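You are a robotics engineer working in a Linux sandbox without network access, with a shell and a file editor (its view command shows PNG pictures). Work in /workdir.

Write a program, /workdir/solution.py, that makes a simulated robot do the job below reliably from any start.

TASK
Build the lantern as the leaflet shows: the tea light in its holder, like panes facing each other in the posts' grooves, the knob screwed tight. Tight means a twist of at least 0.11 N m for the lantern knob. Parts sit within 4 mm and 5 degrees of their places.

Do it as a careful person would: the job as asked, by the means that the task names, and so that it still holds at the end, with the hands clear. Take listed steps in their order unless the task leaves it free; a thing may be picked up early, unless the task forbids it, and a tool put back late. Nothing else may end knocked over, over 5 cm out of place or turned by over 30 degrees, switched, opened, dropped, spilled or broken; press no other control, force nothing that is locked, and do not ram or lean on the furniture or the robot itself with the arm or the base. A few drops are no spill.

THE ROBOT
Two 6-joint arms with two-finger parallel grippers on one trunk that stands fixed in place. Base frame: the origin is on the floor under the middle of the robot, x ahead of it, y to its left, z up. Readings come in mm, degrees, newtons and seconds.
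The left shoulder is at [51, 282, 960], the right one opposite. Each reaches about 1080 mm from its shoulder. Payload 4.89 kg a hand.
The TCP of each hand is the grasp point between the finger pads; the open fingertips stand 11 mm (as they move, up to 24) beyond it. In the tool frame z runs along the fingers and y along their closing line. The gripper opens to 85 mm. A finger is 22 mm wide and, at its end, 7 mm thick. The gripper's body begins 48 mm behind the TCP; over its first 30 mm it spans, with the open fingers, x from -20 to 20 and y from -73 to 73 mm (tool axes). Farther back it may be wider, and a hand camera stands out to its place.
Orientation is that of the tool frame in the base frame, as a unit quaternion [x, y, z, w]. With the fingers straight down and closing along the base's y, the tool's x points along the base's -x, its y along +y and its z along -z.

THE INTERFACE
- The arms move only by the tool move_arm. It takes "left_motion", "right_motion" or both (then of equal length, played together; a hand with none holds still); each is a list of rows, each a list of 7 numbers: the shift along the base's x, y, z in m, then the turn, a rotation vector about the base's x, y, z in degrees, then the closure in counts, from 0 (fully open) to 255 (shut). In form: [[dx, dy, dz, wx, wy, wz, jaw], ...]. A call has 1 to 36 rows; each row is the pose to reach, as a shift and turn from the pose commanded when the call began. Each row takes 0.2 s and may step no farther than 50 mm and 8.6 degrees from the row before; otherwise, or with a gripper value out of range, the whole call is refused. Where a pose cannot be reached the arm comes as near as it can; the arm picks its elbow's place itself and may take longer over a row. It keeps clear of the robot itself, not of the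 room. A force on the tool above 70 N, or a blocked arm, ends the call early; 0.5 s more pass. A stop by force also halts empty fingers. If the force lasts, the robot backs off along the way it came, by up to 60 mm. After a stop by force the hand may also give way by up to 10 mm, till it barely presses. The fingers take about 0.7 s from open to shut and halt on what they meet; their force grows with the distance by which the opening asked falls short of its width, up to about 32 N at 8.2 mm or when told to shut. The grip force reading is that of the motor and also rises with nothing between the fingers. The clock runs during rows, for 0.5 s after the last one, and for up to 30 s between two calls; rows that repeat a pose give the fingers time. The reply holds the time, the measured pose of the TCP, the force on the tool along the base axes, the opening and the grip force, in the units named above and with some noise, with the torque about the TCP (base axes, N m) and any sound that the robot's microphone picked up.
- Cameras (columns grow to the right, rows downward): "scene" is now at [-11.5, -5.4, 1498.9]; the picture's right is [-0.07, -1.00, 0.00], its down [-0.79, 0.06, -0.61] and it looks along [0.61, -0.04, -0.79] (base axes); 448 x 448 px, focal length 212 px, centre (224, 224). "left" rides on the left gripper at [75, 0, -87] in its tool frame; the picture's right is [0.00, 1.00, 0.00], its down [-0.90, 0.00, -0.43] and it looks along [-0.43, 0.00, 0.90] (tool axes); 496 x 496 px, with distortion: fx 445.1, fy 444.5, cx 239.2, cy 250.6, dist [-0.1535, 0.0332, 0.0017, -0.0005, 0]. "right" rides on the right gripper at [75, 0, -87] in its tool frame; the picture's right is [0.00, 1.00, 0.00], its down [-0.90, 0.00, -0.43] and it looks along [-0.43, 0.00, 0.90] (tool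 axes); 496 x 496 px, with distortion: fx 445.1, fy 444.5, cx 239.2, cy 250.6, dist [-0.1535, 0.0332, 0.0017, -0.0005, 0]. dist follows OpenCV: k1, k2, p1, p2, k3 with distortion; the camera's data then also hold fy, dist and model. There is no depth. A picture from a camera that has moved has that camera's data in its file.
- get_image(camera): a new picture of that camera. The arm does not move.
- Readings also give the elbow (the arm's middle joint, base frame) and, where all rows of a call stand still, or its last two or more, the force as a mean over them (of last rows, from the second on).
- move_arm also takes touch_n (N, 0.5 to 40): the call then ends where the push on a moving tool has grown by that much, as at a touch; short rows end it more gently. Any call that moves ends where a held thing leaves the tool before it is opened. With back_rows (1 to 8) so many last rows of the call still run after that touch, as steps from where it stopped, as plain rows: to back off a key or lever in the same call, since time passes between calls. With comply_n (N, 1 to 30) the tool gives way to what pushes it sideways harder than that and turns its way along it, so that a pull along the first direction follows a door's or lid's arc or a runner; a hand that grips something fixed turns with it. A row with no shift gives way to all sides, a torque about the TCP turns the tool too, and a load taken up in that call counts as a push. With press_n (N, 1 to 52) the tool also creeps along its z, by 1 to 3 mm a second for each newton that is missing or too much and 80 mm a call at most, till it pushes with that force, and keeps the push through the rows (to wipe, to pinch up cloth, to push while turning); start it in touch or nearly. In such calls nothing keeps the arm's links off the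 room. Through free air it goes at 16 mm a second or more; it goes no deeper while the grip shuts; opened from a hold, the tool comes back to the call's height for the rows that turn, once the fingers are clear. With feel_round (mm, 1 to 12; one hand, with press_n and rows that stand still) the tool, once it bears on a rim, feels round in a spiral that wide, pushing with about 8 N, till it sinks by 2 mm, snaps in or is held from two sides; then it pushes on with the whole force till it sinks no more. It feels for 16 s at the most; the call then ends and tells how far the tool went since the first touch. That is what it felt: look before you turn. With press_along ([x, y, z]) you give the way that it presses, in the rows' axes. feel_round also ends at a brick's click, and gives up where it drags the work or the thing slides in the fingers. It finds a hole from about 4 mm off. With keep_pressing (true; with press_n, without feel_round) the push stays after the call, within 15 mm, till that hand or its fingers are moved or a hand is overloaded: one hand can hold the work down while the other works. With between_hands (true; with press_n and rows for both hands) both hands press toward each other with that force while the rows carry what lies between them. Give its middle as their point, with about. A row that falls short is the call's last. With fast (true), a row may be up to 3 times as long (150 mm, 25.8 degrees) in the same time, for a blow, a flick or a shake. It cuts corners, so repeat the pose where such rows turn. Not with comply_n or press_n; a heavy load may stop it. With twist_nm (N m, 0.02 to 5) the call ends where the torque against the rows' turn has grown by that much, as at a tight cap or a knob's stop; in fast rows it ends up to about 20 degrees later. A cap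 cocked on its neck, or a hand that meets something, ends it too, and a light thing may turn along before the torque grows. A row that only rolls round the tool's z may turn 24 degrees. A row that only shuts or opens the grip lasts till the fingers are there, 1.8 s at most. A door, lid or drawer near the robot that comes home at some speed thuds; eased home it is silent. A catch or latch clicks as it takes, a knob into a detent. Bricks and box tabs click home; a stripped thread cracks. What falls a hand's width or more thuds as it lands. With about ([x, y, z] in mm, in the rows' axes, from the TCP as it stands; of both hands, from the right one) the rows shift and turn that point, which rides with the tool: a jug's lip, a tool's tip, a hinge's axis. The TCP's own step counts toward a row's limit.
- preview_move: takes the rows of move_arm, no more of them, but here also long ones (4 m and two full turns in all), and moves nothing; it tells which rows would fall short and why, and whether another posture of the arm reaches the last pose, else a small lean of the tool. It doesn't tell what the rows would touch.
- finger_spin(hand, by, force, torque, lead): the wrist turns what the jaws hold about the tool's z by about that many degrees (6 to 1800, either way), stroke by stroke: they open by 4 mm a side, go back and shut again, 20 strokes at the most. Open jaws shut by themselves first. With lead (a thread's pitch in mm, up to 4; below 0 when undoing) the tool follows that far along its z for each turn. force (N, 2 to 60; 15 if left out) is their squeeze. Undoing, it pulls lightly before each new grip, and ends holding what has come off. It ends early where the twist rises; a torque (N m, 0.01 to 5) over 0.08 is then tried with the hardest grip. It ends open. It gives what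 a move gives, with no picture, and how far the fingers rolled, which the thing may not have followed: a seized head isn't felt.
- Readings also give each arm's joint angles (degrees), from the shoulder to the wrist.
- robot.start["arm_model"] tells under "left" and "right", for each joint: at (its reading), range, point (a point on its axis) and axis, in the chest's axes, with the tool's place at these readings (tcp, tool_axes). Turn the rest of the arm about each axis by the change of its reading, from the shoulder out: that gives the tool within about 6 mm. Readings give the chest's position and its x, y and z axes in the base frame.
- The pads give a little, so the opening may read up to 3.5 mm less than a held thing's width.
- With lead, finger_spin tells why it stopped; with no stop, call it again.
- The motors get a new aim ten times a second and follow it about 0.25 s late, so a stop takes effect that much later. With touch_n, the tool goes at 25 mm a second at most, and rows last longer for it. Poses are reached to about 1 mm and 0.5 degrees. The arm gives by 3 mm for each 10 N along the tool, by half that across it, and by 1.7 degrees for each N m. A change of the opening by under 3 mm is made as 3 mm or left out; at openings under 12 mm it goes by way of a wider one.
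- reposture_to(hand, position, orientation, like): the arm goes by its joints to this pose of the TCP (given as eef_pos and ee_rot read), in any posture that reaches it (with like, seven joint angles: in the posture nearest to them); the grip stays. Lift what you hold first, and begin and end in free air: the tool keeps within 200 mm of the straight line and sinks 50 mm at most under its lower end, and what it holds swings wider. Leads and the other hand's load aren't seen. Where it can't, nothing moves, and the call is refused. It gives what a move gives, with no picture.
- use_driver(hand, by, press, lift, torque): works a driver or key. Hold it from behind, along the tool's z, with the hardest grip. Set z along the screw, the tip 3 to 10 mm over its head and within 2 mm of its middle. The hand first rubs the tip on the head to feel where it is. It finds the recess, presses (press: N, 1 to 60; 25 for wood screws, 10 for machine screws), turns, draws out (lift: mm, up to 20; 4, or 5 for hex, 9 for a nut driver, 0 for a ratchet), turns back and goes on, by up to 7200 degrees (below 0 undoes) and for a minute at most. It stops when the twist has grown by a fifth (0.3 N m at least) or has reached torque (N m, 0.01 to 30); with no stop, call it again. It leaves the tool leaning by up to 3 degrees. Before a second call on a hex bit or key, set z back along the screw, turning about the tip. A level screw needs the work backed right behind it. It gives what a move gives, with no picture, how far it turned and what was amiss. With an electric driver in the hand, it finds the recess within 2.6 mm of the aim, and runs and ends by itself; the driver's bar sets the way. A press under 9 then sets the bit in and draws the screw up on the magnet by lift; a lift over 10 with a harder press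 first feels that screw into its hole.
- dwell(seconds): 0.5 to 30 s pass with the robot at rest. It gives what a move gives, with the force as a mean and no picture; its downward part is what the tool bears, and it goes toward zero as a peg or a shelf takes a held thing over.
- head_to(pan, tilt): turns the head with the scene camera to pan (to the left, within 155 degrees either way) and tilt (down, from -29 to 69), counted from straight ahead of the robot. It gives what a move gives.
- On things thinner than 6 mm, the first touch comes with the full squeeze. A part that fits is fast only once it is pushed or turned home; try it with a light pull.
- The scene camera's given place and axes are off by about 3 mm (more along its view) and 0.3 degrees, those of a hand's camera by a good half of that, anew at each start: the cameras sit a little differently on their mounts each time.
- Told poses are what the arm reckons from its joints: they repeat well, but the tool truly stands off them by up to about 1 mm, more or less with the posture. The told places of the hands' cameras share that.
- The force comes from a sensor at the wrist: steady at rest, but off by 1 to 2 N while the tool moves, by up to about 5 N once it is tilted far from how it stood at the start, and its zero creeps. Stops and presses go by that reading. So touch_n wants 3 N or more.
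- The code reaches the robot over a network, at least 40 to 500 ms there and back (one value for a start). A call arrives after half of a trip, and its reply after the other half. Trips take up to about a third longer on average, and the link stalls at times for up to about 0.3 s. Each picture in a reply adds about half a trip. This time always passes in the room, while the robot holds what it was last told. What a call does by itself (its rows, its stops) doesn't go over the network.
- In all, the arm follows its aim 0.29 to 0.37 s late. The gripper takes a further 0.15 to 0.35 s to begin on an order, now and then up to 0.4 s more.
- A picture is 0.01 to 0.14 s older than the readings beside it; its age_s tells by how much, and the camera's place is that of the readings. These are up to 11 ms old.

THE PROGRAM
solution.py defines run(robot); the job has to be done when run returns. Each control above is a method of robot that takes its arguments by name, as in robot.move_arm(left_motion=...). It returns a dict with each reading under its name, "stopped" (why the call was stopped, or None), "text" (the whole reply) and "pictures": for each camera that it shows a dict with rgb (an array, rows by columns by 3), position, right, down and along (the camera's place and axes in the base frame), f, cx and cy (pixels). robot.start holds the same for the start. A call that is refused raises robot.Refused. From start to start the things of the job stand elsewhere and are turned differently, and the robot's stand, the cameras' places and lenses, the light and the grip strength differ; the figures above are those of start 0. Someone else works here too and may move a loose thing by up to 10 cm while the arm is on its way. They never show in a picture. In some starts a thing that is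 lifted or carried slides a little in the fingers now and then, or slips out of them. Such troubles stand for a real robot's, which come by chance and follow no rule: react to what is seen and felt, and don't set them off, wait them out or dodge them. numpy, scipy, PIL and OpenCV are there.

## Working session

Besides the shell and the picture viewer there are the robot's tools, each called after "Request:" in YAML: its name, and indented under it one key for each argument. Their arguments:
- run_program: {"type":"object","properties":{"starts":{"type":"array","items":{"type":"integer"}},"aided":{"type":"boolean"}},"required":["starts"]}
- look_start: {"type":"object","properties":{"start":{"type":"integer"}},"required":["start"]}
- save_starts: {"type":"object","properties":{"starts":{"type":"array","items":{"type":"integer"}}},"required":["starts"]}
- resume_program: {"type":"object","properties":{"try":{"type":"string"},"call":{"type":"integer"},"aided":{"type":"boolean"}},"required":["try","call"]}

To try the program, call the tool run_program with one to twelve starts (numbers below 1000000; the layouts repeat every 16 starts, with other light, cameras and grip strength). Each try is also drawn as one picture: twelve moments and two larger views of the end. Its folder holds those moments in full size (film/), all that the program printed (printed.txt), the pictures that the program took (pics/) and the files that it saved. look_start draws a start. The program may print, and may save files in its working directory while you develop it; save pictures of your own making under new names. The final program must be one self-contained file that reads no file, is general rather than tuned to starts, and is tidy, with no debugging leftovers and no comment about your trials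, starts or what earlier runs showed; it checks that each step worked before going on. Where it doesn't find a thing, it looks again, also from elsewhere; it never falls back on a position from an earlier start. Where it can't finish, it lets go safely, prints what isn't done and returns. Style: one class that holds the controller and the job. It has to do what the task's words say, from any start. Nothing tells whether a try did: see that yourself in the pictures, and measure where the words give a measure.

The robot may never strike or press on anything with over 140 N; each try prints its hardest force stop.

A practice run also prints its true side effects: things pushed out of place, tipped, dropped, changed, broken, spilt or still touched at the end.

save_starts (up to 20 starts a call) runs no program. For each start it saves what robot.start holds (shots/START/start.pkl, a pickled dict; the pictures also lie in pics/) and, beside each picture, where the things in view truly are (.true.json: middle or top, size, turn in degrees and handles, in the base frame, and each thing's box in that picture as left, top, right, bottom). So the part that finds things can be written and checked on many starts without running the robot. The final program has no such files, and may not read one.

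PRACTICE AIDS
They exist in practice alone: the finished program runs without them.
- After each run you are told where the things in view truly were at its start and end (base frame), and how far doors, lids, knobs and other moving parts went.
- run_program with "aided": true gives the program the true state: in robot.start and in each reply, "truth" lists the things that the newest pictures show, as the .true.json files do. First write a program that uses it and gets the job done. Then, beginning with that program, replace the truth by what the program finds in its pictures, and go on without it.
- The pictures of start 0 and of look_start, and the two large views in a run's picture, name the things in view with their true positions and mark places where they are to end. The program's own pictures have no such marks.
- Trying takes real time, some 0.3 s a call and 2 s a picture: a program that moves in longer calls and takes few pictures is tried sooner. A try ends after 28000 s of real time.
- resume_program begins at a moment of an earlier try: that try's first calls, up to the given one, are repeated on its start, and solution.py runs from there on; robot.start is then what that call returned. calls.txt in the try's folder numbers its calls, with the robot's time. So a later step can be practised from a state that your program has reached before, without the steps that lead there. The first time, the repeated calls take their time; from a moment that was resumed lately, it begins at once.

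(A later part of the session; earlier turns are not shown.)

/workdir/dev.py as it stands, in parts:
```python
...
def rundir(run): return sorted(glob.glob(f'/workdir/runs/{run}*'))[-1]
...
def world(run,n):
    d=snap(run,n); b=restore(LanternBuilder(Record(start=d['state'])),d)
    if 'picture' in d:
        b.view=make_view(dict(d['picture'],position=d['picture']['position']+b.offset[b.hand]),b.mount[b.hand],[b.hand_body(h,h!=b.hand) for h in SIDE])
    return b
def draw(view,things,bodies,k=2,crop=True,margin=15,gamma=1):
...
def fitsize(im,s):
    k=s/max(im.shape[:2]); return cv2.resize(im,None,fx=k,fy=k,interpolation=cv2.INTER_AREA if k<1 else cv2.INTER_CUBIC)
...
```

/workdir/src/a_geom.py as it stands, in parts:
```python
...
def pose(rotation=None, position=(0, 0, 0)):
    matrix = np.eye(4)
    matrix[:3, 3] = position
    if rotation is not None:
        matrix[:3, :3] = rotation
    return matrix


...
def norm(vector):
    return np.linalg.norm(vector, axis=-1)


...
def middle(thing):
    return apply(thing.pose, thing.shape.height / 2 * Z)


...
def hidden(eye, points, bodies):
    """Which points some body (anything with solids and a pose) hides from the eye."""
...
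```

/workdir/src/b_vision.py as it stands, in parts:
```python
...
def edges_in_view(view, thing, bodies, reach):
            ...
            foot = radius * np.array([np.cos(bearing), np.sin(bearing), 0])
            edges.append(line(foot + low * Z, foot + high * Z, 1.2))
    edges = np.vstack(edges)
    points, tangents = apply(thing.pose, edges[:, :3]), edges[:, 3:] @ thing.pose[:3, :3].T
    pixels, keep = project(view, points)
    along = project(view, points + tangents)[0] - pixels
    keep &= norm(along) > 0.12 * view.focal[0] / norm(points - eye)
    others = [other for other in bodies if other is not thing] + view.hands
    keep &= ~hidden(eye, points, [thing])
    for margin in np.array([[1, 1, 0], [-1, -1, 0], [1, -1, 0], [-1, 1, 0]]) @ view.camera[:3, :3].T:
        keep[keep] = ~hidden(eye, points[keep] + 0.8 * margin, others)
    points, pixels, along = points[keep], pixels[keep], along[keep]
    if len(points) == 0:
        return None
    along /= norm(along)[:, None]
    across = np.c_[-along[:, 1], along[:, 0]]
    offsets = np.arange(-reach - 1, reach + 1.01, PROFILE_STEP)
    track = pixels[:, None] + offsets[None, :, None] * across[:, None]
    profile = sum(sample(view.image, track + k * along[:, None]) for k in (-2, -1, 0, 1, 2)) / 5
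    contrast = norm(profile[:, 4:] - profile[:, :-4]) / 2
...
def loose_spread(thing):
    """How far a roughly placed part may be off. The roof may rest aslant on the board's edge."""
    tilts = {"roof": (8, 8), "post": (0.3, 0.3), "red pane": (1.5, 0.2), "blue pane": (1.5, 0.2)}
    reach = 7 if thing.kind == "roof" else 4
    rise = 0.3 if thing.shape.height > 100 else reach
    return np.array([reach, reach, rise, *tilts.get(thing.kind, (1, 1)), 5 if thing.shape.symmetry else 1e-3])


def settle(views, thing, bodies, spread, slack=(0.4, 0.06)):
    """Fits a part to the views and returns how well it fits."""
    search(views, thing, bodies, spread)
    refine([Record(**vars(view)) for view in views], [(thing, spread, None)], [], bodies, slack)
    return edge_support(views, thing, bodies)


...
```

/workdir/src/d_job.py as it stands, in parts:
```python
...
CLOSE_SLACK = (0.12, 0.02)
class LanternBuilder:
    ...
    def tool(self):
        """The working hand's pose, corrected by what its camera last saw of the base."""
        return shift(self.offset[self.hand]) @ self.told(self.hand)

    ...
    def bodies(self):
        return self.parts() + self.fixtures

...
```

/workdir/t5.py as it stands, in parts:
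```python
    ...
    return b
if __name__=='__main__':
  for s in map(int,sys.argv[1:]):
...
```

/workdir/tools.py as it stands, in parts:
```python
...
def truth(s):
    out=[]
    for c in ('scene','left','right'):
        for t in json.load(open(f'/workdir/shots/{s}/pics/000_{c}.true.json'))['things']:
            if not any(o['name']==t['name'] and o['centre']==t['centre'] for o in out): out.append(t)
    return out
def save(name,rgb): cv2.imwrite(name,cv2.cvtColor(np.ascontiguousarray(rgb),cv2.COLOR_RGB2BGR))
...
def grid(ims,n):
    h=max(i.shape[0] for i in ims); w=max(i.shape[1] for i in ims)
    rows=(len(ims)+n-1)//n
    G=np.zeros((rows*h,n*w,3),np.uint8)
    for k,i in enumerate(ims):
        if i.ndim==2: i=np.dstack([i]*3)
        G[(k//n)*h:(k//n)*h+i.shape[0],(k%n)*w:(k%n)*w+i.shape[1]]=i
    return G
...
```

```bash
cd /workdir && ls runs | tail -20; tail -70 runs/014_start49/log.txt; cat runs/014_start49/printed.txt | tail; nproc
```

```text
011_start32
012_start32
013_start48
013_start49
013_start50
013_start51
013_start52
013_start53
013_start54
013_start55
013_start56
013_start57
013_start58
013_start59
014_start49
014_start50
014_start52
014_start54
014_start55
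014_start56
[514] c275 v107 == mark take275 real 741
[514] c275 v107 plan blue pane right 29 [ 867.78   -3.18  867.67 -179.11   15.64  -90.25] [ 829.96 -248.93  793.14    0.      0.      0.02]
[528] c281 v108 sight blue pane 0.83 [-3.33  0.04 -0.01  1.7  -0.06  0.33]
[529] c283 v109 sight blue pane 0.86 [-1.44  0.11  0.03  0.79 -0.03  0.07]
[534] c286 v110 sight blue pane 0.88 [-0.01  0.09  0.    0.07  0.    0.05]
[537] c288 v110 gap 2.9 17.3 [864.1, -3.8, 902.0]
[546] c292 v112 grip 0.89 [ 0.78  0.89 -0.57  0.21  0.31  0.08] off [ 0.39 -0.25 -0.17] at [ -0.22   0.48 144.75  -0.34   0.21   0.17]
[548] c295 v114 grip 0.86 [ 0.06  0.19 -0.32 -0.01 -0.46  0.04] off [-0.23  0.03 -0.17] at [ -0.07  -0.67 128.19  -0.32  -0.26   0.14]
[565] c301 v114 tap from [  0.33  -0.37 120.6 ] to [ 0.33 -0.07  0.29] [0.7, -0.2, 2.8]
[565] c303 v116 grip 0.91 [-0.6  -0.34  1.47 -0.17  0.2  -0.06] off [-0.58 -0.2   0.51] at [ 0.42 -0.39 -0.46 -0.18 -0.06  0.24]
[568] c307 v118 placed blue pane 0.86 [ 0.08  0.01 -0.1  -0.    0.01  0.2 ]
[568] c307 v118 == mark take307 real 846
[568] c307 v118 plan red pane left 51 [ 868.02  130.83  865.57 -178.89   32.05   90.44] [ 780.09 -198.05  793.14    0.      0.     89.76]
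[583] c312 v119 sight red pane 1.0 [ 0.63 -0.4  -0.01 -0.11  0.01  0.26]
[584] c314 v120 sight red pane 0.99 [-1.89 -0.87  0.04  0.87 -0.05 -0.06]
[589] c317 v121 sight red pane 0.73 [ 0.91 -0.53 -0.03 -0.34  0.    0.26]
[592] c319 v121 gap 2.9 17.1 [865.5, 128.9, 900.8]
[599] c323 v123 grip 0.83 [ 0.    1.1  -0.72 -0.02 -0.08 -0.06] off [-0.07 -0.19 -0.1 ] at [  2.71   2.36 145.69  -0.07  -0.07  -0.02]
[602] c326 v125 grip 0.84 [ 0.47  0.26 -0.67 -0.08 -0.15 -0.32] off [ 0.22 -0.27 -0.06] at [  0.54   0.61 129.6    0.11   0.15   0.28]
[618] c332 v125 tap from [  0.03   0.16 121.37] to [-0.   -0.27  0.94] [-0.7, -0.7, 0.7]
[618] c334 v127 grip 0.93 [ 0.72  0.06  0.32  0.11  0.22 -0.  ] off [-0.17 -0.19 -0.12] at [ 0.32  0.23  0.21 -0.01 -0.3  -0.22]
[622] c338 v129 placed red pane 0.9 [ 0.18  0.15  0.11 -0.   -0.21 -0.44]
[622] c338 v129 == mark take338 real 940
[622] c338 v129 plan red pane left 56 [927.48  13.84 864.03 178.88  40.25  89.46] [864.51   1.45 769.17   0.     0.    89.96]
[631] c341 v130 sight red pane 0.96 [ 3.69 -0.44  0.08 -1.48 -0.24 -0.17]
[632] c343 v131 sight red pane 0.54 [0. 0. 0. 0. 0. 0.]
[632] c343 v131 gap 22.0 0.2 [930.2, 13.4, 908.4]
[632] c343 v131 MISHAP RuntimeError: the red pane is not where it was 22.0 [930.2, 13.4, 908.4]
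[632] c343 v131 == mark mishap343 real 949
[640] c348 v133 FOUND red pane [925.38   0.89 769.15   1.84   0.01  90.65] moved [-7.24 -0.4  -0.07]
[640] c348 v133 placed red pane 0.82 [ -0.51 -60.87  -0.01   1.84   0.01   0.68]
[640] c348 v133 == mark take348 real 959
[640] c348 v133 plan red pane left 55 [ 928.3    12.64  864.04 -177.6    39.98   92.19] [864.51   1.45 769.17   0.     0.    89.96]
[648] c351 v134 sight red pane 0.97 [ 7.15  0.49 -0.06 -4.14 -0.06 -0.65]
[649] c353 v135 sight red pane 0.53 [0. 0. 0. 0. 0. 0.]
[649] c353 v135 gap 22.0 0.0 [930.3, 14.0, 907.2]
[649] c353 v135 MISHAP RuntimeError: the red pane is not where it was 22.0 [930.3, 14.0, 907.2]
[649] c353 v135 == mark mishap353 real 970
[657] c358 v137 FOUND red pane [925.53   0.75 769.14   1.77   0.04  90.61] moved [-7.   -0.63  0.05]
[657] c358 v137 placed red pane 0.82 [ -0.66 -61.01  -0.02   1.77   0.04   0.64]
[657] c358 v137 == mark take358 real 979
[657] c358 v137 plan red pane left 55 [ 928.34   12.55  864.03 -177.68   40.02   92.09] [864.51   1.45 769.17   0.     0.    89.96]
[664] c361 v138 sight red pane 0.97 [ 7.    0.12 -0.02 -4.02  0.   -0.62]
[666] c363 v139 sight red pane 0.54 [0. 0. 0. 0. 0. 0.]
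[666] c363 v139 gap 22.0 0.0 [930.3, 14.0, 907.6]
[666] c363 v139 MISHAP RuntimeError: the red pane is not where it was 22.0 [930.3, 14.0, 907.6]
[666] c363 v139 == mark mishap363 real 988
[674] c368 v141 FOUND red pane [925.25   1.01 769.15   1.78   0.01  90.73] moved [-7.28  0.14  0.03]
[674] c368 v141 placed red pane 0.81 [ -0.4  -60.73  -0.02   1.78   0.01   0.76]
[674] c368 v141 == mark take368 real 997
[674] c368 v141 plan red pane left 55 [ 928.04   12.76  864.04 -177.68   39.99   92.22] [864.51   1.45 769.17   0.     0.    89.96]
[681] c371 v142 sight red pane 0.97 [ 8.13 -0.37 -0.02 -4.45  0.09 -0.71]
[682] c373 v143 sight red pane 0.47 [0. 0. 0. 0. 0. 0.]
[682] c373 v143 gap 22.0 0.1 [930.5, 14.1, 907.8]
[682] c373 v143 MISHAP RuntimeError: the red pane is not where it was 22.0 [930.5, 14.1, 907.8]
[682] c373 v143 == mark mishap373 real 1006
[690] c378 v145 FOUND red pane [925.56   0.81 769.16   1.65   0.12  90.68] moved [-7.82  0.17  0.02]
[690] c378 v145 placed red pane 0.82 [ -0.59 -61.05  -0.01   1.65   0.12   0.72]
[690] c378 v145 == mark take378 real 1015
[690] c378 v145 plan red pane left 55 [ 928.15   12.75  864.03 -177.84   40.1    92.07] [864.51   1.45 769.17   0.     0.    89.96]
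[697] c381 v146 sight red pane 0.97 [ 7.39 -0.02 -0.04 -4.06 -0.11 -0.66]
[699] c383 v147 sight red pane 0.86 [-6.44  0.   -0.13  3.51  0.01  0.04]
[704] c386 v148 sight red pane 0.99 [-1.33 -3.05  0.04  0.72  0.   -0.11]
[707] c388 v148 gap 3.3 16.8 [926.8, 12.5, 898.5]
[712] c392 v150 grip 0.85 [ 2.53  1.34 -2.39  0.14 -0.32  0.11] off [-0.27 -0.21  0.32] at [ 3.1  -0.67 50.29 -0.09  0.19 -0.  ]
[714] c395 v152 grip 0.85 [-0.2  -0.6  -0.37  0.02  0.23 -0.01] off [ 0.17 -0.14  0.04] at [ 0.99  0.7  33.65 -0.07 -0.4  -0.01]
[724] c399 v152 tap from [-0.43  0.04 25.91] to [ 0.17 -0.13  1.03] [-0.5, -1.0, 0.9]
[724] c401 v154 grip 0.81 [ 0.12  0.13 -0.14  0.05 -0.42  0.07] off [ 0.    0.05 -0.2 ] at [-0.54 -0.3   0.92  0.    0.46 -0.12]
[728] c405 v156 placed red pane 0.57 [-3.01 -0.74  3.33  0.64 -0.01 -0.11]
[739] c408 v156 == mark end real 1088
Starting on the red pane again: the red pane is not where it was.
Starting on the red pane again: the red pane is not where it was.
Starting on the red pane again: the red pane is not where it was.
Starting on the red pane again: the red pane is not where it was.
Stopped, as the red pane could not be set in. Not done: the panes, the top frame, the roof, the knob, tightening the knob.
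2
```

```bash
cd /workdir && cat > tmp/q1.py <<'E'
from dev import *
ims=[]
for n in (130,131,133,146,147,148):
    b=world('014_start49',n); t=[k for k in b.kit if k.kind=='red pane' and not k.placed][0]
    ims.append(fitsize(draw(b.view,[t],b.bodies(),k=2,crop=False),496))
save('tmp/a.png',grid(ims,3))
E
PYTHONPATH=. python3 tmp/q1.py
```

```text
Traceback (most recent call last):
  File "/workdir/tmp/q1.py", line 1, in <module>
    from dev import *
  File "/workdir/dev.py", line 1, in <module>
    from tools import *
  File "/workdir/tools.py", line 1, in <module>
    import json, pickle, numpy as np, cv2
ModuleNotFoundError: No module named 'cv2'
```

View /workdir/tmp/a.png

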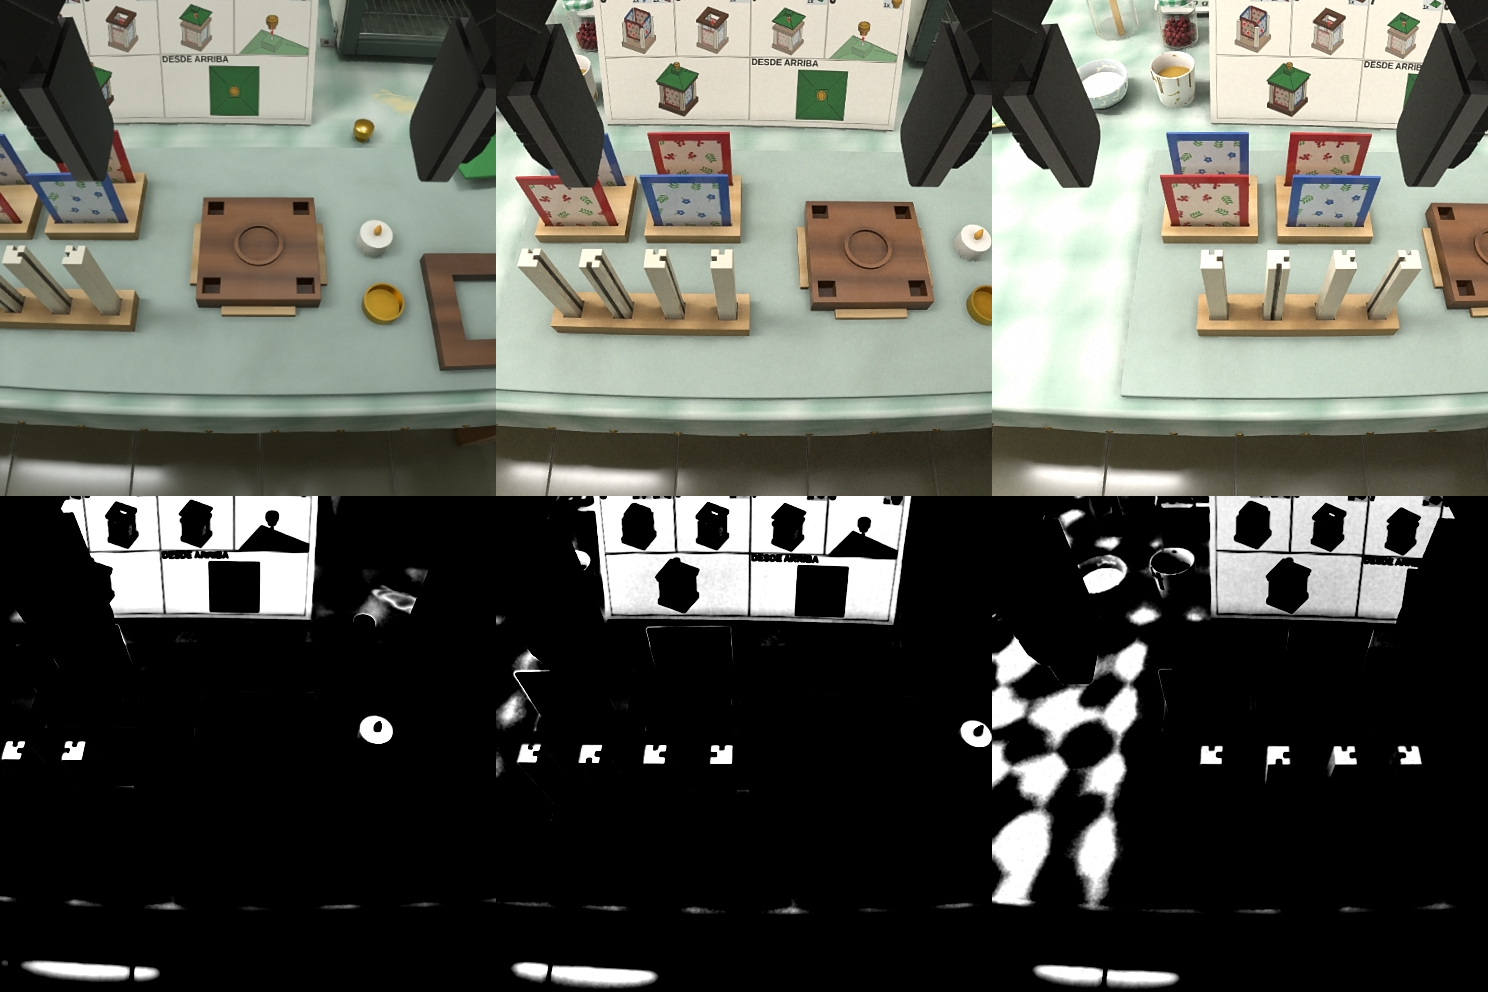

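```bash
cd /workdir && echo $PYTHONPATH; cat > r.sh <<'E'
#!/bin/bash
cd /workdir; PYTHONPATH=/workdir:$PYTHONPATH python3 "$@"
E
chmod +x r.sh; ./r.sh tmp/q1.py
```

```text
(no output)
```

View /workdir/tmp/a.png

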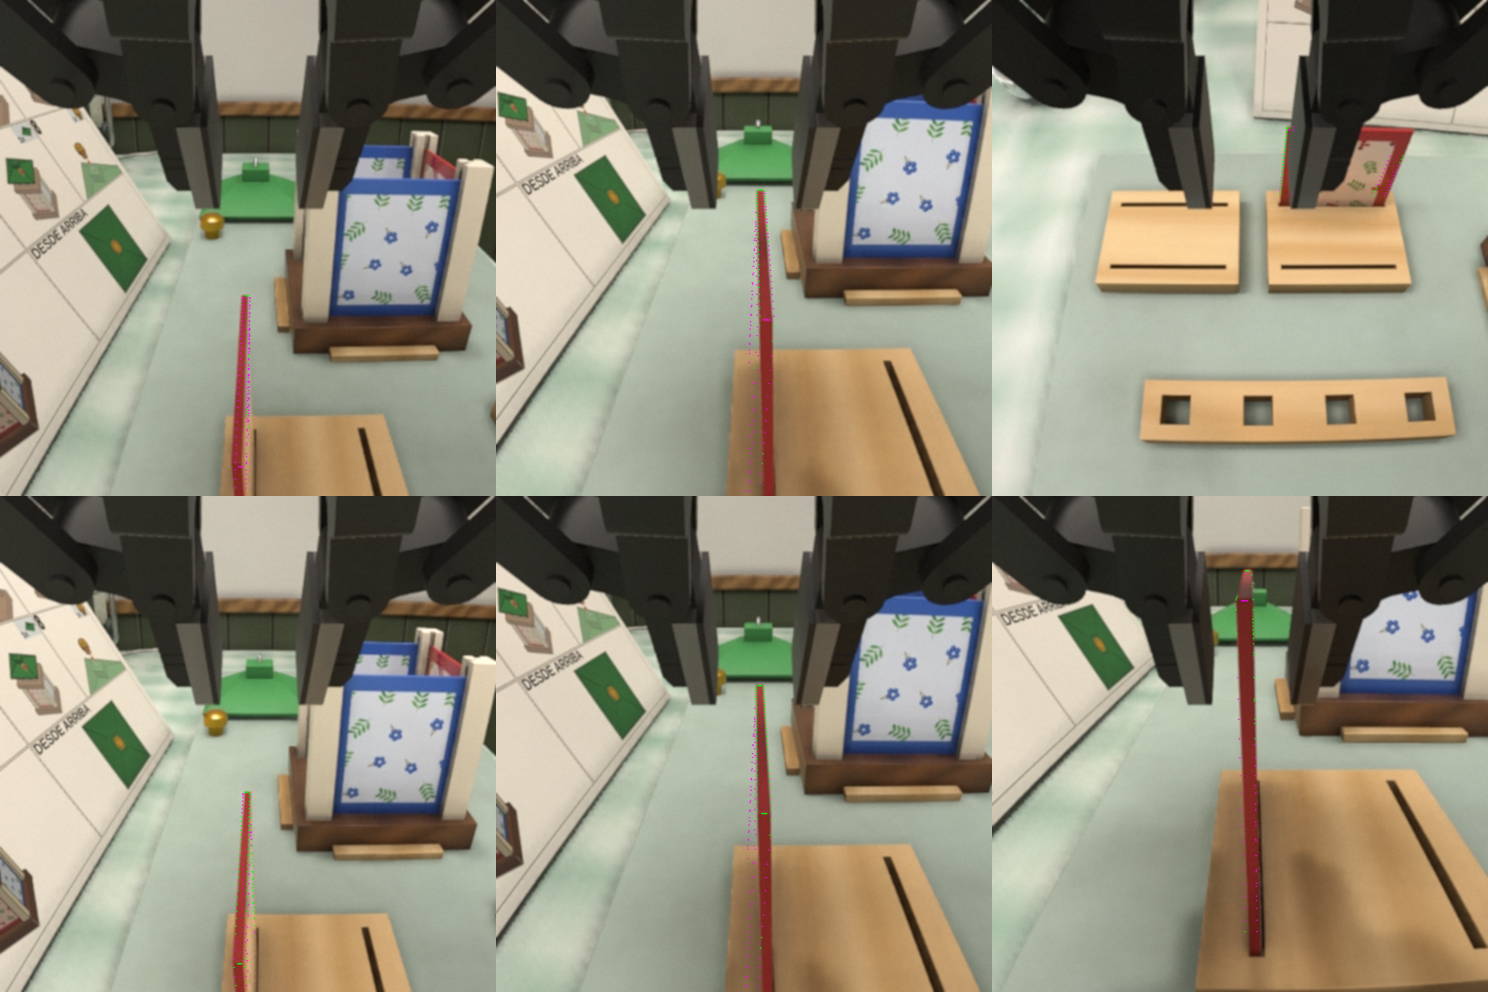

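```bash
cd /workdir && cat tools.py | head -60; cat > tmp/q2.py <<'E'
from dev import *
import re,sys
def sights(run):
    out=[];cur=None
    for l in open(rundir(run)+'/log.txt'):
        m=re.match(r'\[\d+\] c\d+ v(\d+) (plan|sight) (\w+ pane|\w+)',l)
        if m and m[2]=='plan': cur=(m[3],[]); out.append(cur)
        elif m: cur[1].append(int(m[1]))
    return out
if __name__=='__main__':
  for run in sys.argv[2:]:
    for kind,ns in sights(run):
        if sys.argv[1] not in kind: continue
        P=None; s=''
        for n,share in zip(ns,(1,.5,.3)):
            b=world(run,n)
            if P is None:
                t=min([k for k in b.kit if k.kind==kind and not k.placed],key=lambda k:norm(k.pose[:2,3]-b.tool()[:2,3])); i=b.kit.index(t); P=t.pose; s+=f'{run[-2:]} {kind[:4]} {P[0,3]:.1f} {np.degrees(P[0,2]):.1f} mid {middle(t)[0]:.1f} {middle(t)[1]:.1f}|'
            t=b.kit[i]; t.pose=P
            sup=settle([b.view],t,b.bodies(),share*loose_spread(t)*(1,1,.1,1,1,1),CLOSE_SLACK); P=t.pose
            s+=f' {sup:.2f} {P[0,3]:.1f} {np.degrees(P[0,2]):.1f} {P[1,3]:.1f}|'
        print(s,'mid',middle(t)[:2].round(1))
E
./r.sh tmp/q2.py pane 014_start49 014_start50 014_start52 014_start56; ls runs/014_start49 | grep -v '^v\|^take\|^mishap'
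```

```text
import json, pickle, numpy as np, cv2
def load(s): return pickle.load(open(f'/workdir/shots/{s}/start.pkl','rb'))
def truth(s):
    out=[]
    for c in ('scene','left','right'):
        for t in json.load(open(f'/workdir/shots/{s}/pics/000_{c}.true.json'))['things']:
            if not any(o['name']==t['name'] and o['centre']==t['centre'] for o in out): out.append(t)
    return out
def save(name,rgb): cv2.imwrite(name,cv2.cvtColor(np.ascontiguousarray(rgb),cv2.COLOR_RGB2BGR))
def up(im,k): return cv2.resize(im,None,fx=k,fy=k,interpolation=cv2.INTER_CUBIC)
def grid(ims,n):
    h=max(i.shape[0] for i in ims); w=max(i.shape[1] for i in ims)
    rows=(len(ims)+n-1)//n
    G=np.zeros((rows*h,n*w,3),np.uint8)
    for k,i in enumerate(ims):
        if i.ndim==2: i=np.dstack([i]*3)
        G[(k//n)*h:(k//n)*h+i.shape[0],(k%n)*w:(k%n)*w+i.shape[1]]=i
    return G
def cam_axes(p):
    R=np.array([p['right'],p['down'],p['along']],float)
    U,_,V=np.linalg.svd(R); return U@V
def project(p,P):
    P=np.asarray(P,float); c=(P-np.array(p['position']))@cam_axes(p).T
    x=c[...,0]/c[...,2]; y=c[...,1]/c[...,2]
    k=p.get('dist',[0]*5); r2=x*x+y*y; g=1+k[0]*r2+k[1]*r2*r2+k[4]*r2**3
    xd=x*g+2*k[2]*x*y+k[3]*(r2+2*x*x); yd=y*g+k[2]*(r2+2*y*y)+2*k[3]*x*y
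    return np.stack([p['f']*xd+p['cx'],p.get('fy',p['f'])*yd+p['cy']],-1)
def ray(p,uv):
    K=np.array([[p['f'],0,p['cx']],[0,p.get('fy',p['f']),p['cy']],[0,0,1.]])
    n=cv2.undistortPointsIter(np.array(uv,float).reshape(-1,1,2),K,np.array(p.get('dist',[0]*5),float),None,None,(3,50,1e-9)).reshape(-1,2)
    d=np.c_[n,np.ones(len(n))]@cam_axes(p); return d/np.linalg.norm(d,axis=1)[:,None]
def onz(p,uv,z):
    d=ray(p,uv); o=np.array(p['position']); return o+d*((z-o[2])/d[:,2])[:,None]
def tri(obs):
    A=np.zeros((3,3)); b=np.zeros(3)
    for p,uv in obs:
        d=ray(p,uv)[0]; M=np.eye(3)-np.outer(d,d); A+=M; b+=M@np.array(p['position'])
    return np.linalg.solve(A,b)
def ortho(p,c,z,half,res,ticks=10):
    n=int(2*half/res); t=(np.arange(n)+.5)*res-half
    X,Y=np.meshgrid(c[0]-t,c[1]-t,indexing='ij')
    uv=project(p,np.stack([X,Y,np.full_like(X,z)],-1)).astype(np.float32)
    im=cv2.remap(p['rgb'],uv[...,0],uv[...,1],cv2.INTER_CUBIC)
    if ticks:
        for v in np.arange(-(half//ticks)*ticks,half,ticks):
            k=int((v+half)/res)
            for w in np.arange(-(half//ticks)*ticks,half,ticks):
                cv2.circle(im,(k,int((w+half)/res)),1 if (v or w) else 3,(255,255,0),-1)
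    return im
def xp(run,n):
    import glob
    return pickle.load(open(glob.glob(f'/workdir/runs/{run}*/x{n:02d}*.pkl')[0],'rb'))
from scipy.spatial.transform import Rotation as Rot
np.set_printoptions(suppress=True,precision=2,linewidth=170)
def plane_view(p,o,ax,ay,rx,ry,res,tick=10):
    u=np.arange(rx[0],rx[1],res)+res/2; v=np.arange(ry[0],ry[1],res)+res/2
    U,V=np.meshgrid(u,v)
    uv=project(p,o+U[...,None]*ax+V[...,None]*ay).astype(np.float32)
    im=cv2.remap(p['rgb'],uv[...,0],uv[...,1],cv2.INTER_CUBIC)
    im=(255*(im/255.)**.6).astype(np.uint8)
calls.txt
end.pkl
film
film.png
log.txt
pics
printed.txt
set_holder.pkl
set_light.pkl
set_posts.pkl
solution.py
survey.pklTraceback (most recent call last):
  File "/workdir/tmp/q2.py", line 18, in <module>
    t=min([k for k in b.kit if k.kind==kind and not k.placed],key=lambda k:norm(k.pose[:2,3]-b.tool()[:2,3])); i=b.kit.index(t); P=t.pose; s+=f'{run[-2:]} {kind[:4]} {P[0,3]:.1f} {np.degrees(P[0,2]):.1f} mid {middle(t)[0]:.1f} {middle(t)[1]:.1f}|'
                                                                                                                 ~~~~~~~~~~~^^^
ValueError: The truth value of an array with more than one element is ambiguous. Use a.any() or a.all()
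```

```bash
cd /workdir && sed -i 's/i=b.kit.index(t)/i=[k is t for k in b.kit].index(True)/' tmp/q2.py && ./r.sh tmp/q2.py pane 014_start49 014_start50 014_start52 014_start56 > tmp/o1.txt; 
python3 - <<'E'
import re
s=open('/workdir/src/b_vision.py').read()
old='''    keep &= ~hidden(eye, points, [thing])
    for margin in np.array([[1, 1, 0], [-1, -1, 0], [1, -1, 0], [-1, 1, 0]]) @ view.camera[:3, :3].T:
'''
new='''    for margin in np.array([[1, 1, 0], [-1, -1, 0], [1, -1, 0], [-1, 1, 0]]) @ view.camera[:3, :3].T:
        keep[keep] = ~hidden(eye + 0.06 * norm(local_eye) * margin, points[keep], [thing])
'''
assert old in s
open('/workdir/src/b_vision.py','w').write(s.replace(old,new))
E
./r.sh tmp/q2.py pane 014_start49 014_start50 014_start52 014_start56 > tmp/o2.txt; paste -d'\n' tmp/o1.txt tmp/o2.txt; ls shots; python3 - <<'E'
from tools import *
import os
for s in (1,2,4,8):
    if os.path.exists(f'shots/{s}'): print(s,[(t['name'][:4],t['centre'][:2]) for t in truth(s) if 'pane' in t['name']])
E
```

```text
49 blue 927.9 -0.4 mid 927.6 137.2| 0.99 929.8 -0.8 137.2| 0.87 927.8 0.2 136.0| 0.97 925.1 1.7 135.0| mid [926.6 135.1]
49 blue 927.9 -0.4 mid 927.6 137.2| 0.99 928.3 -0.0 137.2| 0.99 925.5 1.5 136.0| 0.97 925.1 1.7 135.1| mid [926.7 135.2]
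49 blue 869.3 -0.9 mid 868.5 1.5| 0.83 866.0 0.8 1.3| 0.86 864.5 1.6 1.4| 0.88 864.5 1.7 1.4| mid [866.1   1.7]
49 blue 869.3 -0.9 mid 868.5 1.5| 0.95 864.4 1.7 1.2| 0.97 864.5 1.6 1.2| 0.95 864.8 1.6 1.4| mid [866.2   1.7]
49 red  866.5 0.9 mid 867.3 137.1| 1.00 867.1 0.8 136.7| 0.99 865.2 1.7 135.8| 0.73 866.1 1.4 135.3| mid [867.4 135.3]
49 red  866.5 0.9 mid 867.3 137.1| 1.00 867.0 0.9 136.7| 0.99 865.2 1.7 135.6| 0.83 864.9 1.9 135.0| mid [866.6 135.1]
49 red  928.9 -0.9 mid 928.2 2.0| 0.96 932.6 -2.3 1.3| 0.54 931.3 -1.5 1.8| mid [929.9   1.8]
49 red  928.9 -0.9 mid 928.2 2.0| 1.00 927.7 0.3 1.2| 0.95 925.3 1.8 1.7| mid [927.    1.7]
49 red  925.4 1.8 mid 927.1 0.9| 0.97 932.5 -2.3 1.4| 0.53 930.6 -1.2 0.7| mid [929.5   0.7]
49 red  925.4 1.8 mid 927.1 0.9| 1.00 925.3 1.6 1.5| 0.98 925.1 1.8 0.9| mid [926.8   0.9]
49 red  925.5 1.8 mid 927.2 0.8| 0.97 932.5 -2.2 0.9| 0.54 931.0 -1.4 0.9| mid [929.7   0.9]
49 red  925.5 1.8 mid 927.2 0.8| 1.00 925.2 1.7 1.0| 0.98 925.1 1.9 1.1| mid [926.8   1.1]
49 red  925.2 1.8 mid 926.9 1.0| 0.97 933.4 -2.7 0.6| 0.47 931.7 -1.8 1.0| mid [930.1   1.1]
49 red  925.2 1.8 mid 926.9 1.0| 1.00 925.5 1.6 0.7| 0.91 925.0 1.9 1.1| mid [926.7   1.2]
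49 red  925.6 1.6 mid 927.1 0.9| 0.97 932.9 -2.4 0.8| 0.86 926.5 1.1 0.8| 0.99 925.2 1.8 -2.3| mid [926.9  -2.2]
49 red  925.6 1.6 mid 927.1 0.9| 1.00 925.8 1.5 0.9| 0.98 925.0 2.0 1.0| 0.99 925.5 1.9 -1.5| mid [927.2  -1.5]
50 blue 819.4 -0.8 mid 818.7 99.2| 0.90 816.7 0.8 99.7| 0.88 815.4 1.5 99.2| 0.94 815.4 1.5 100.1| mid [816.8 100. ]
50 blue 819.4 -0.8 mid 818.7 99.2| 0.98 815.4 1.5 99.8| 0.96 815.4 1.5 99.3| 0.99 815.5 1.5 100.2| mid [816.9 100.1]
50 red  817.1 0.8 mid 817.8 234.4| 0.95 815.4 1.6 235.1| 0.92 815.4 1.5 234.6| 0.85 815.4 1.5 234.5| mid [816.8 234.3]
50 red  817.1 0.8 mid 817.8 234.4| 0.98 815.5 1.5 235.1| 0.98 815.4 1.5 234.6| 0.96 815.4 1.5 234.4| mid [816.8 234.2]
50 red  881.0 -1.7 mid 879.4 99.0| 0.95 876.8 1.0 99.5| 0.94 876.1 1.4 100.5| 0.86 876.3 1.3 99.7| mid [877.5  99.5]
50 red  881.0 -1.7 mid 879.4 99.0| 0.93 876.5 1.2 99.5| 0.99 875.6 1.6 100.4| 0.99 875.8 1.6 99.6| mid [877.3  99.4]
50 blue 877.6 0.6 mid 878.2 233.9| 0.91 875.5 1.7 234.7| 0.91 875.6 1.7 234.9| 0.88 875.7 1.6 234.2| mid [877.2 234.2]
50 blue 877.6 0.6 mid 878.2 233.9| 0.97 875.5 1.7 234.8| 0.96 875.6 1.7 234.9| 0.97 875.7 1.6 234.4| mid [877.2 234.3]
52 blue 718.8 -0.6 mid 718.3 201.3| 0.99 715.3 1.3 200.6| 0.86 714.9 1.7 200.6| 0.80 715.3 1.6 200.3| mid [716.8 200.2]
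52 blue 718.8 -0.6 mid 718.3 201.3| 1.00 715.2 1.4 200.4| 0.94 714.9 1.7 200.3| 0.95 715.4 1.6 200.0| mid [716.9 200.1]
52 red  777.4 0.1 mid 777.4 201.1| 0.90 774.8 1.8 201.3| 0.82 774.6 1.8 201.5| 0.85 775.0 1.7 201.0| mid [776.6 200.8]
52 red  777.4 0.1 mid 777.4 201.1| 0.96 774.9 1.8 201.4| 0.99 774.5 1.8 201.5| 1.00 774.9 1.8 201.0| mid [776.5 200.8]
52 red  718.4 -0.6 mid 717.9 336.1| 0.85 719.7 -0.4 336.0| 0.83 718.5 0.3 335.7| 0.99 715.7 1.8 335.7| mid [717.3 335.8]
52 red  718.4 -0.6 mid 717.9 336.1| 0.99 715.6 1.8 336.2| 0.99 715.7 1.8 336.1| 0.99 715.5 1.9 335.7| mid [717.2 335.8]
52 blue 781.3 -2.1 mid 779.4 336.4| 0.99 775.7 1.7 336.0| 0.85 775.0 2.0 336.5| 0.87 775.4 1.9 335.9| mid [777.1 335.7]
52 blue 781.3 -2.1 mid 779.4 336.4| 0.99 775.7 1.7 335.9| 0.96 775.0 2.0 336.4| 1.00 775.3 1.9 335.7| mid [777.  335.6]
56 blue 868.9 -0.6 mid 868.4 48.9| 0.89 871.6 -1.8 48.1| 0.95 866.4 1.0 48.6| 0.90 865.8 1.3 48.3| mid [866.9  48.7]
56 blue 868.9 -0.6 mid 868.4 48.9| 0.78 865.7 -0.0 47.9| 0.97 865.6 1.4 48.5| 1.00 865.7 1.3 48.2| mid [866.9  48.6]
56 red  926.5 0.6 mid 927.1 49.2| 0.94 925.6 1.5 48.1| 0.84 925.7 1.4 47.9| 0.89 925.5 1.4 47.2| mid [926.8  47.3]
56 red  926.5 0.6 mid 927.1 49.2| 1.00 925.6 1.5 48.2| 0.99 925.6 1.5 47.9| 1.00 925.5 1.4 47.4| mid [926.8  47.5]
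56 red  869.6 -0.8 mid 868.9 184.0| 0.99 871.3 -1.5 183.6| 0.93 867.5 0.6 183.6| 0.95 866.2 1.3 183.3| mid [867.4 183.3]
56 red  869.6 -0.8 mid 868.9 184.0| 0.99 868.6 -0.0 183.6| 0.99 866.2 1.3 183.8| 0.99 865.4 1.6 182.7| mid [866.8 182.6]
56 blue 926.1 1.0 mid 927.1 183.9| 0.92 926.0 1.4 183.4| 0.87 925.9 1.4 183.2| 0.92 925.6 1.5 182.7| mid [927.  182.7]
56 blue 926.1 1.0 mid 927.1 183.9| 1.00 926.0 1.4 183.5| 1.00 925.8 1.5 183.3| 1.00 925.6 1.5 182.8| mid [927.  182.8]
0
1
10
11
12
13
14
15
2
3
4
5
6
7
8
9
1 [('berr', [866.0, 135.0]), ('blue', [866.0, 0.0]), ('berr', [926.0, 0.0]), ('blue', [926.0, 135.0])]
2 [('berr', [816.0, 235.0]), ('blue', [816.0, 100.0]), ('berr', [876.0, 100.0]), ('blue', [876.0, 235.0])]
4 [('berr', [716.0, 335.0]), ('blue', [716.0, 200.0]), ('berr', [776.0, 200.0]), ('blue', [776.0, 335.0])]
8 [('berr', [866.0, 185.0]), ('blue', [866.0, 50.0]), ('berr', [926.0, 50.0]), ('blue', [926.0, 185.0])]
```

```bash
cd /workdir && for r in 50 52 54 55 56; do echo == $r; grep -h "placed\|MISHAP\|FOUND\|!!" runs/014_start$r/log.txt | cut -c1-130 | sed 's/^\[[0-9]*\] c[0-9]* //' ; done | head -120
```

```text
== 50
v30 placed holder 0.89 [0.45 0.26 0.15 0.11 0.02 0.36]
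v41 placed light 0.99 [ 0.29  0.29  0.37 -0.28 -0.63 -0.23]
v52 placed post 0.93 [-0.09 -0.54  0.78 -0.15  0.26  0.09]
v63 placed post 0.95 [ 0.25  0.64  0.52  0.11 -0.33 -0.11]
v74 placed post 0.9 [-0.35  0.45  0.58  0.58  0.32  0.35]
v85 placed post 0.91 [ 0.16  0.57  0.35  0.01 -0.21  0.34]
v96 placed blue pane 0.82 [-0.63 -0.88 -0.12 -0.36  0.07  0.09]
v107 placed red pane 0.87 [-0.08 -1.2  -0.52 -0.5  -0.01 -0.28]
v118 placed red pane 0.93 [-0.53 -0.1  -0.23 -0.23  0.15 -0.11]
v129 placed blue pane 1.0 [-0.04  0.16  0.04 -0.04 -0.13 -0.32]
v140 placed frame 0.94 [-0.18 -0.09  0.96  0.03 -0.22 -0.45]
v151 placed roof 0.89 [ 0.59  0.93 -0.48  0.09 -0.04 -0.11]
v162 placed knob 0.9 [-0.02 -0.59  0.6   0.15 -0.55  0.19]
   !! 455 the twist at the wrist rose to the torque asked for []
   !! 460 the twist at the wrist rose to the torque asked for []
== 52
v30 placed holder 0.88 [ 0.41  0.48 -0.02  0.18 -0.01  0.43]
v41 placed light 0.91 [ 0.71  0.01  0.28  0.91 -2.19 -0.71]
v52 placed post 0.85 [ 0.52  0.41  0.27 -0.05 -0.23  0.12]
v63 placed post 0.92 [-0.24 -0.01  0.45 -0.09  0.15  0.02]
v74 placed post 0.95 [ 0.52  0.1   0.27  0.09 -0.08  0.42]
v85 placed post 0.87 [-0.34  0.93  0.28  0.53  0.34  0.36]
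v96 placed blue pane 0.87 [ 0.25 -0.8  -0.33 -0.3  -0.37 -0.  ]
v107 placed red pane 0.85 [-0.54 -0.6  -0.46  0.17  0.12 -0.08]
v118 placed red pane 0.84 [ 0.9   0.63 -0.35  0.31 -0.33  0.03]
v129 placed blue pane 0.99 [-0.81  0.14  0.   -0.13 -0.21 -0.27]
v140 placed frame 0.92 [-0.08  0.53  0.89  0.04 -0.06 -0.4 ]
v151 placed roof 0.82 [ 0.51 -0.87 -0.43  0.02  0.02  0.17]
v166 placed knob 0.86 [ 0.85 -0.21  0.61  0.22 -0.52 -0.23]
   !! 468 the twist at the wrist rose to the torque asked for []
   !! 473 the twist at the wrist rose to the torque asked for []
== 54
v30 placed holder 0.9 [-0.12 -0.27  0.1  -0.    0.11  0.57]
v32 MISHAP RuntimeError: the light is not where it was 51.6 [794.2, -235.1, 837.2]
v34 FOUND light [ 717.91 -237.18  768.63   -0.54   -0.76    0.  ] moved [-76.52  -1.29   0.11]
v34 placed light 0.99 [ -60.9  -136.78  -27.14   -0.48   -0.9     0.14]
v45 placed light 0.98 [-0.29  0.09  0.16 -0.32 -0.73 -0.4 ]
v56 placed post 0.93 [ 0.3  -0.78  0.39 -0.17  0.19  0.1 ]
v67 placed post 0.96 [ 0.22 -0.02  0.44 -0.07 -0.13  0.01]
v78 placed post 0.91 [-0.32  0.55  0.41  0.43  0.2  -0.25]
v89 placed post 0.94 [ 0.25 -0.5   0.27  0.2  -0.08 -0.97]
v100 placed blue pane 0.83 [ 0.43  0.12 -0.02 -0.16  0.41  0.01]
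v111 placed red pane 0.94 [ 0.21 -0.73 -0.05 -0.13  0.11 -0.25]
v122 placed red pane 0.87 [-0.15 -0.79 -0.33 -0.32  0.13 -0.24]
v133 placed blue pane 0.99 [ 0.09 -0.21 -0.04 -0.11 -0.23  0.18]
v144 placed frame 0.96 [ 0.27  0.14  0.59  0.07 -0.06 -0.07]
v155 placed roof 0.85 [ 0.38 -0.22 -0.26 -0.01 -0.19 -0.02]
v166 placed knob 0.9 [-0.21  0.02  0.38 -0.   -0.45  0.18]
   !! 453 the twist at the wrist rose to the torque asked for []
   !! 458 the twist at the wrist rose to the torque asked for []
== 55
v21 MISHAP RuntimeError: the holder is not where it was 58.0 [655.4, 52.0, 811.7]
v23 FOUND holder [704.48  96.79 769.14   0.15  -0.74  -0.  ] moved [49.3  44.6   0.23]
v23 placed holder 0.88 [-75.56  97.76 -23.94   0.2   -0.74   0.13]
v34 placed holder 0.93 [-0.63  0.18  0.4   0.6   0.98  0.73]
v45 placed light 0.99 [-0.12 -0.21  0.59 -0.05 -0.14  0.34]
v56 placed post 0.94 [-0.36 -0.15  0.31 -0.3   0.32 -0.18]
v67 placed post 0.91 [-0.01 -0.6   0.5  -0.15 -0.09 -0.59]
v78 placed post 0.92 [-0.67  0.71  0.58  0.42  0.26  1.3 ]
v89 placed post 0.82 [-0.07 -0.31  0.82 -0.07  0.03 -1.65]
v100 placed blue pane 0.86 [ 0.27  1.16 -0.02  0.21 -0.17  0.13]
v111 placed red pane 0.88 [ 0.55  1.14 -0.28  0.28 -0.31 -0.11]
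v122 placed red pane 0.92 [-0.25  0.04  0.17 -0.07  0.29 -0.23]
v133 placed blue pane 1.0 [-0.06  0.19  0.28 -0.12 -0.33  0.45]
v144 placed frame 0.91 [ 0.7   0.17  1.53  0.01 -0.09 -0.09]
v155 placed roof 0.83 [ 0.68 -0.02 -0.48  0.13 -0.03  0.09]
v166 placed knob 0.92 [ 0.5  -0.09  0.65 -0.14 -0.11 -0.45]
   !! 473 the twist at the wrist rose to the torque asked for []
   !! 478 the twist at the wrist rose to the torque asked for []
== 56
v30 placed holder 0.91 [ 0.09 -0.31  0.21  0.05  0.04 -0.38]
v41 placed light 0.99 [ 0.04 -0.25  0.31 -0.39  0.41 -0.87]
   !! 114 stopped in row 5 (right hand): the held thing left the tool; the commanded pose is now the measured one []
v44 MISHAP RuntimeError: a part slipped out of the fingers 0.0 [929.9, -78.2, 838.3]
v46 FOUND knob [932.66 -82.2  769.02  -0.44   0.29  -0.  ] moved [  0.22  -4.27 -33.96]
v46 placed knob 0.96 [236.    20.42   0.41  -0.44   0.29  -0.  ]
v57 placed knob 0.97 [-0.15 -0.51 -0.36 -0.04 -0.15  0.23]
v68 placed post 0.96 [ 0.49  0.85  0.52  0.16 -0.36  0.12]
v79 placed post 0.95 [-0.4  -0.64  0.89 -0.17  0.38  0.03]
v90 placed post 0.95 [-0.46 -0.2   0.25  0.1  -0.1  -1.17]
v101 placed post 0.96 [-0.32  0.7   0.27  0.2   0.04 -0.67]
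v112 placed blue pane 0.8 [ 0.33 -0.83  0.02 -0.25 -0.31 -0.16]
v123 placed red pane 0.85 [-0.54  0.16 -0.39 -0.12  0.28 -0.06]
v134 placed red pane 0.97 [-0.79  0.02  0.11 -0.14  0.27 -0.33]
v145 placed blue pane 0.99 [-0.38 -0.3  -0.26 -0.2   0.12 -0.05]
v156 placed frame 0.95 [-0.28  0.01  1.27  0.21 -0.08  0.35]
v167 placed roof 0.9 [-0.35  0.29 -0.54 -0.09 -0.14  0.17]
v178 placed knob 0.92 [ 0.73 -0.25  0.51  0.28 -0.57 -0.46]
   !! 496 the twist at the wrist rose to the torque asked for []
   !! 501 the twist at the wrist rose to the torque asked for []
```

```bash
cd /workdir && for r in 49 50 52 54 55 56; do grep -h "plan\|grip\|tap" runs/014_start$r/log.txt | awk '{ if ($4=="plan") {printf "\n%s %s: ", $5, $7} else if ($4=="grip") printf "%s ", $5; else printf "T "}'; done | sort | awk '{printf "%s; ", $0} NR%3==0 {print ""}'; grep -h "tap" runs/014_start5[04]/log.txt | cut -d' ' -f4- | head -40
```

```text
; blue left: 0.87 0.84 T 0.78 ; blue left: 0.88 0.87 T 0.74 ; 
blue left: 0.89 0.89 T 0.85 ; blue left: 0.9 0.91 T 0.91 ; blue left: 0.91 0.87 T 0.92 ; 
blue left: 0.91 0.89 T 0.88 ; blue left: 0.92 0.93 T 0.91 ; blue left: 0.95 0.9 T 0.97 ; 
blue right: 0.89 0.86 T 0.91 ; blue right: 0.94 0.95 T 0.86 ; blue right: 0.95 0.95 T 0.9 ; 
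blue right: 0.96 0.9 T 0.83 ; frame 12: 0.95 0.95 T 0.95 ; frame 12: 0.96 0.97 T 0.95 ; 
frame 13: 0.92 0.94 T 0.94 ; frame 16: 0.91 0.91 T 0.91 ; frame 16: 0.97 0.96 T 0.95 ; 
holder 15: 0.83 0.89 T 0.93 ; holder 5: ; holder 5: 0.82 0.82 T 0.85 ; 
holder 5: 0.83 0.89 T 0.94 ; holder 5: 0.86 0.83 T 0.91 ; holder 5: 0.88 0.91 T 0.97 ; 
holder 5: 0.89 0.9 T 0.95 ; knob 10: 0.86 0.85 T 0.94 ; knob 17: 0.95 0.87 T 0.91 ; 
knob 18: ; knob 18: 0.95 0.96 T 0.95 ; knob 43: 0.9 0.82 T 0.86 ; 
knob 6: 0.84 0.85 T 0.85 T 0.84 T 0.94 ; knob 8: 0.89 0.92 T 0.94 ; light 0: ; 
light 0: 0.74 0.85 T 0.8 ; light 0: 0.76 0.81 T 0.84 ; light 0: 0.76 0.83 T 0.82 ; 
light 0: 0.8 0.83 T 0.89 ; light 0: 0.82 0.8 T 0.86 ; light 3: 0.84 0.88 T 0.85 ; 
post 10: 0.9 0.91 T 0.9 ; post 11: 0.83 0.88 T 0.89 ; post 11: 0.85 0.9 T 0.9 ; 
post 12: 0.9 0.9 T 0.87 ; post 12: 0.91 0.89 T 0.9 ; post 12: 0.91 0.92 T 0.91 ; 
post 12: 0.92 0.96 T 0.98 ; post 12: 0.94 0.96 T 0.96 ; post 14: 0.83 0.82 T 0.8 ; 
post 17: 0.93 0.94 T 0.95 ; post 18: 0.94 0.95 T 0.93 ; post 19: 0.9 0.91 T 0.93 ; 
post 1: 0.82 0.79 T 0.91 ; post 1: 0.86 0.87 T 0.88 ; post 1: 0.89 0.89 T 0.9 ; 
post 1: 0.89 0.93 T 0.96 ; post 1: 0.93 0.9 T 0.9 ; post 1: 0.94 0.97 T 0.93 ; 
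post 1: 0.95 0.99 T 0.97 ; post 4: 0.85 0.86 T 0.9 ; post 4: 0.87 0.88 T 0.91 ; 
post 4: 0.88 0.92 T 0.88 ; post 5: 0.85 0.87 T 0.89 ; post 5: 0.88 0.89 T 0.89 ; 
post 5: 0.93 0.93 T 0.96 ; red left: ; red left: ; 
red left: ; red left: ; red left: 0.83 0.84 T 0.93 ; 
red left: 0.85 0.85 T 0.81 ; red left: 0.88 0.93 T 0.89 ; red left: 0.89 0.91 T 0.93 ; 
red left: 0.9 0.93 T 0.88 ; red left: 0.9 0.94 T 0.89 ; red left: 0.92 0.89 T 0.86 ; 
red left: 0.92 0.92 T 0.99 ; red left: 0.93 0.89 T 0.94 ; red left: 0.94 0.92 T 0.88 ; 
red left: 0.94 0.93 T 0.94 ; red left: 0.94 0.93 T 0.97 ; roof 16: 0.8 0.86 T 0.82 ; 
roof 19: 0.79 0.86 T 0.87 ; roof 1: 0.82 0.89 T 0.89 ; roof 1: 0.85 0.86 T 0.84 ; 
roof 25: 0.9 0.84 T 0.81 ; tap from [-0.27  0.16  7.86] to [0.38 0.17 0.06] [0.5, 0.4, 1.5]
tap from [-0.23  0.12 15.89] to [0.17 0.32 1.49] [0.5, 0.4, 1.0]
tap from [ 0.02  0.33 21.62] to [0.02 0.43 0.52] [0.6, 0.5, 0.7]
tap from [-0.12 -0.05 21.83] to [-0.12 -0.25  0.33] [0.5, 0.4, 1.4]
tap from [-0.23 -0.17 22.46] to [-0.13 -0.07  0.16] [0.0, -0.1, 1.3]
tap from [-0.22  0.35 22.17] to [0.08 0.45 0.57] [0.6, 0.0, 1.0]
tap from [  0.2   -0.07 120.89] to [ 0.3  -0.27  0.79] [0.2, 0.6, 1.3]
tap from [  0.33   0.11 121.07] to [-0.18  0.21  0.38] [1.4, -0.2, 1.2]
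tap from [ -0.11   0.11 120.89] to [ 0.8  -0.09 -0.2 ] [1.3, -0.5, 0.2]
tap from [ -0.37   0.26 121.32] to [ 0.27 -0.38  0.52] [0.9, -0.2, 0.9]
tap from [ 0.21  0.39 15.84] to [0.31 0.08 1.34] [0.6, 0.4, 1.0]
tap from [-0.43  0.13 11.25] to [ 0.29  0.42 -0.35] [0.8, 0.2, -1.2]
tap from [0.17 0.05 9.46] to [-0.41  0.01  1.26] [0.8, -0.1, 1.0]
tap from [ 0.12 -0.39  8.04] to [ 0.22 -0.29  0.44] [-0.2, -0.8, 1.1]
tap from [-0.24 -0.08 15.87] to [-0.29 -0.12  0.36] [0.1, -0.6, 1.0]
tap from [-0.21  0.36 21.92] to [-0.35  0.36  0.02] [-0.1, -0.7, 1.2]
tap from [-0.26 -0.19 21.28] to [ 0.04 -0.29 -0.02] [-0.2, -0.7, 1.3]
tap from [ 0.28  0.18 21.79] to [-0.02  0.18  0.19] [-0.6, -0.4, 0.7]
tap from [-0.17 -0.22 21.86] to [-0.07 -0.37  0.86] [-0.1, -0.9, 1.4]
tap from [  0.34   0.07 120.7 ] to [ 0.06  0.49 -0.1 ] [0.6, -0.2, 2.1]
tap from [ -0.19   0.38 121.45] to [0.11 0.39 0.15] [0.7, -0.5, 0.8]
tap from [ -0.32   0.06 120.84] to [-0.41  0.26 -0.17] [0.0, -0.2, 0.9]
tap from [ -0.46   0.48 121.18] to [0.18 0.04 0.28] [-0.3, 0.2, 1.4]
tap from [-0.1  -0.19 15.43] to [0.35 0.41 1.23] [-0.4, -0.5, 1.1]
tap from [-0.26 -0.25 11.49] to [-0.13 -0.45  0.6 ] [0.2, -0.7, 1.1]
tap from [-0.03  0.02  8.73] to [0.54 0.13 0.74] [-0.4, -1.2, 1.2]
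```

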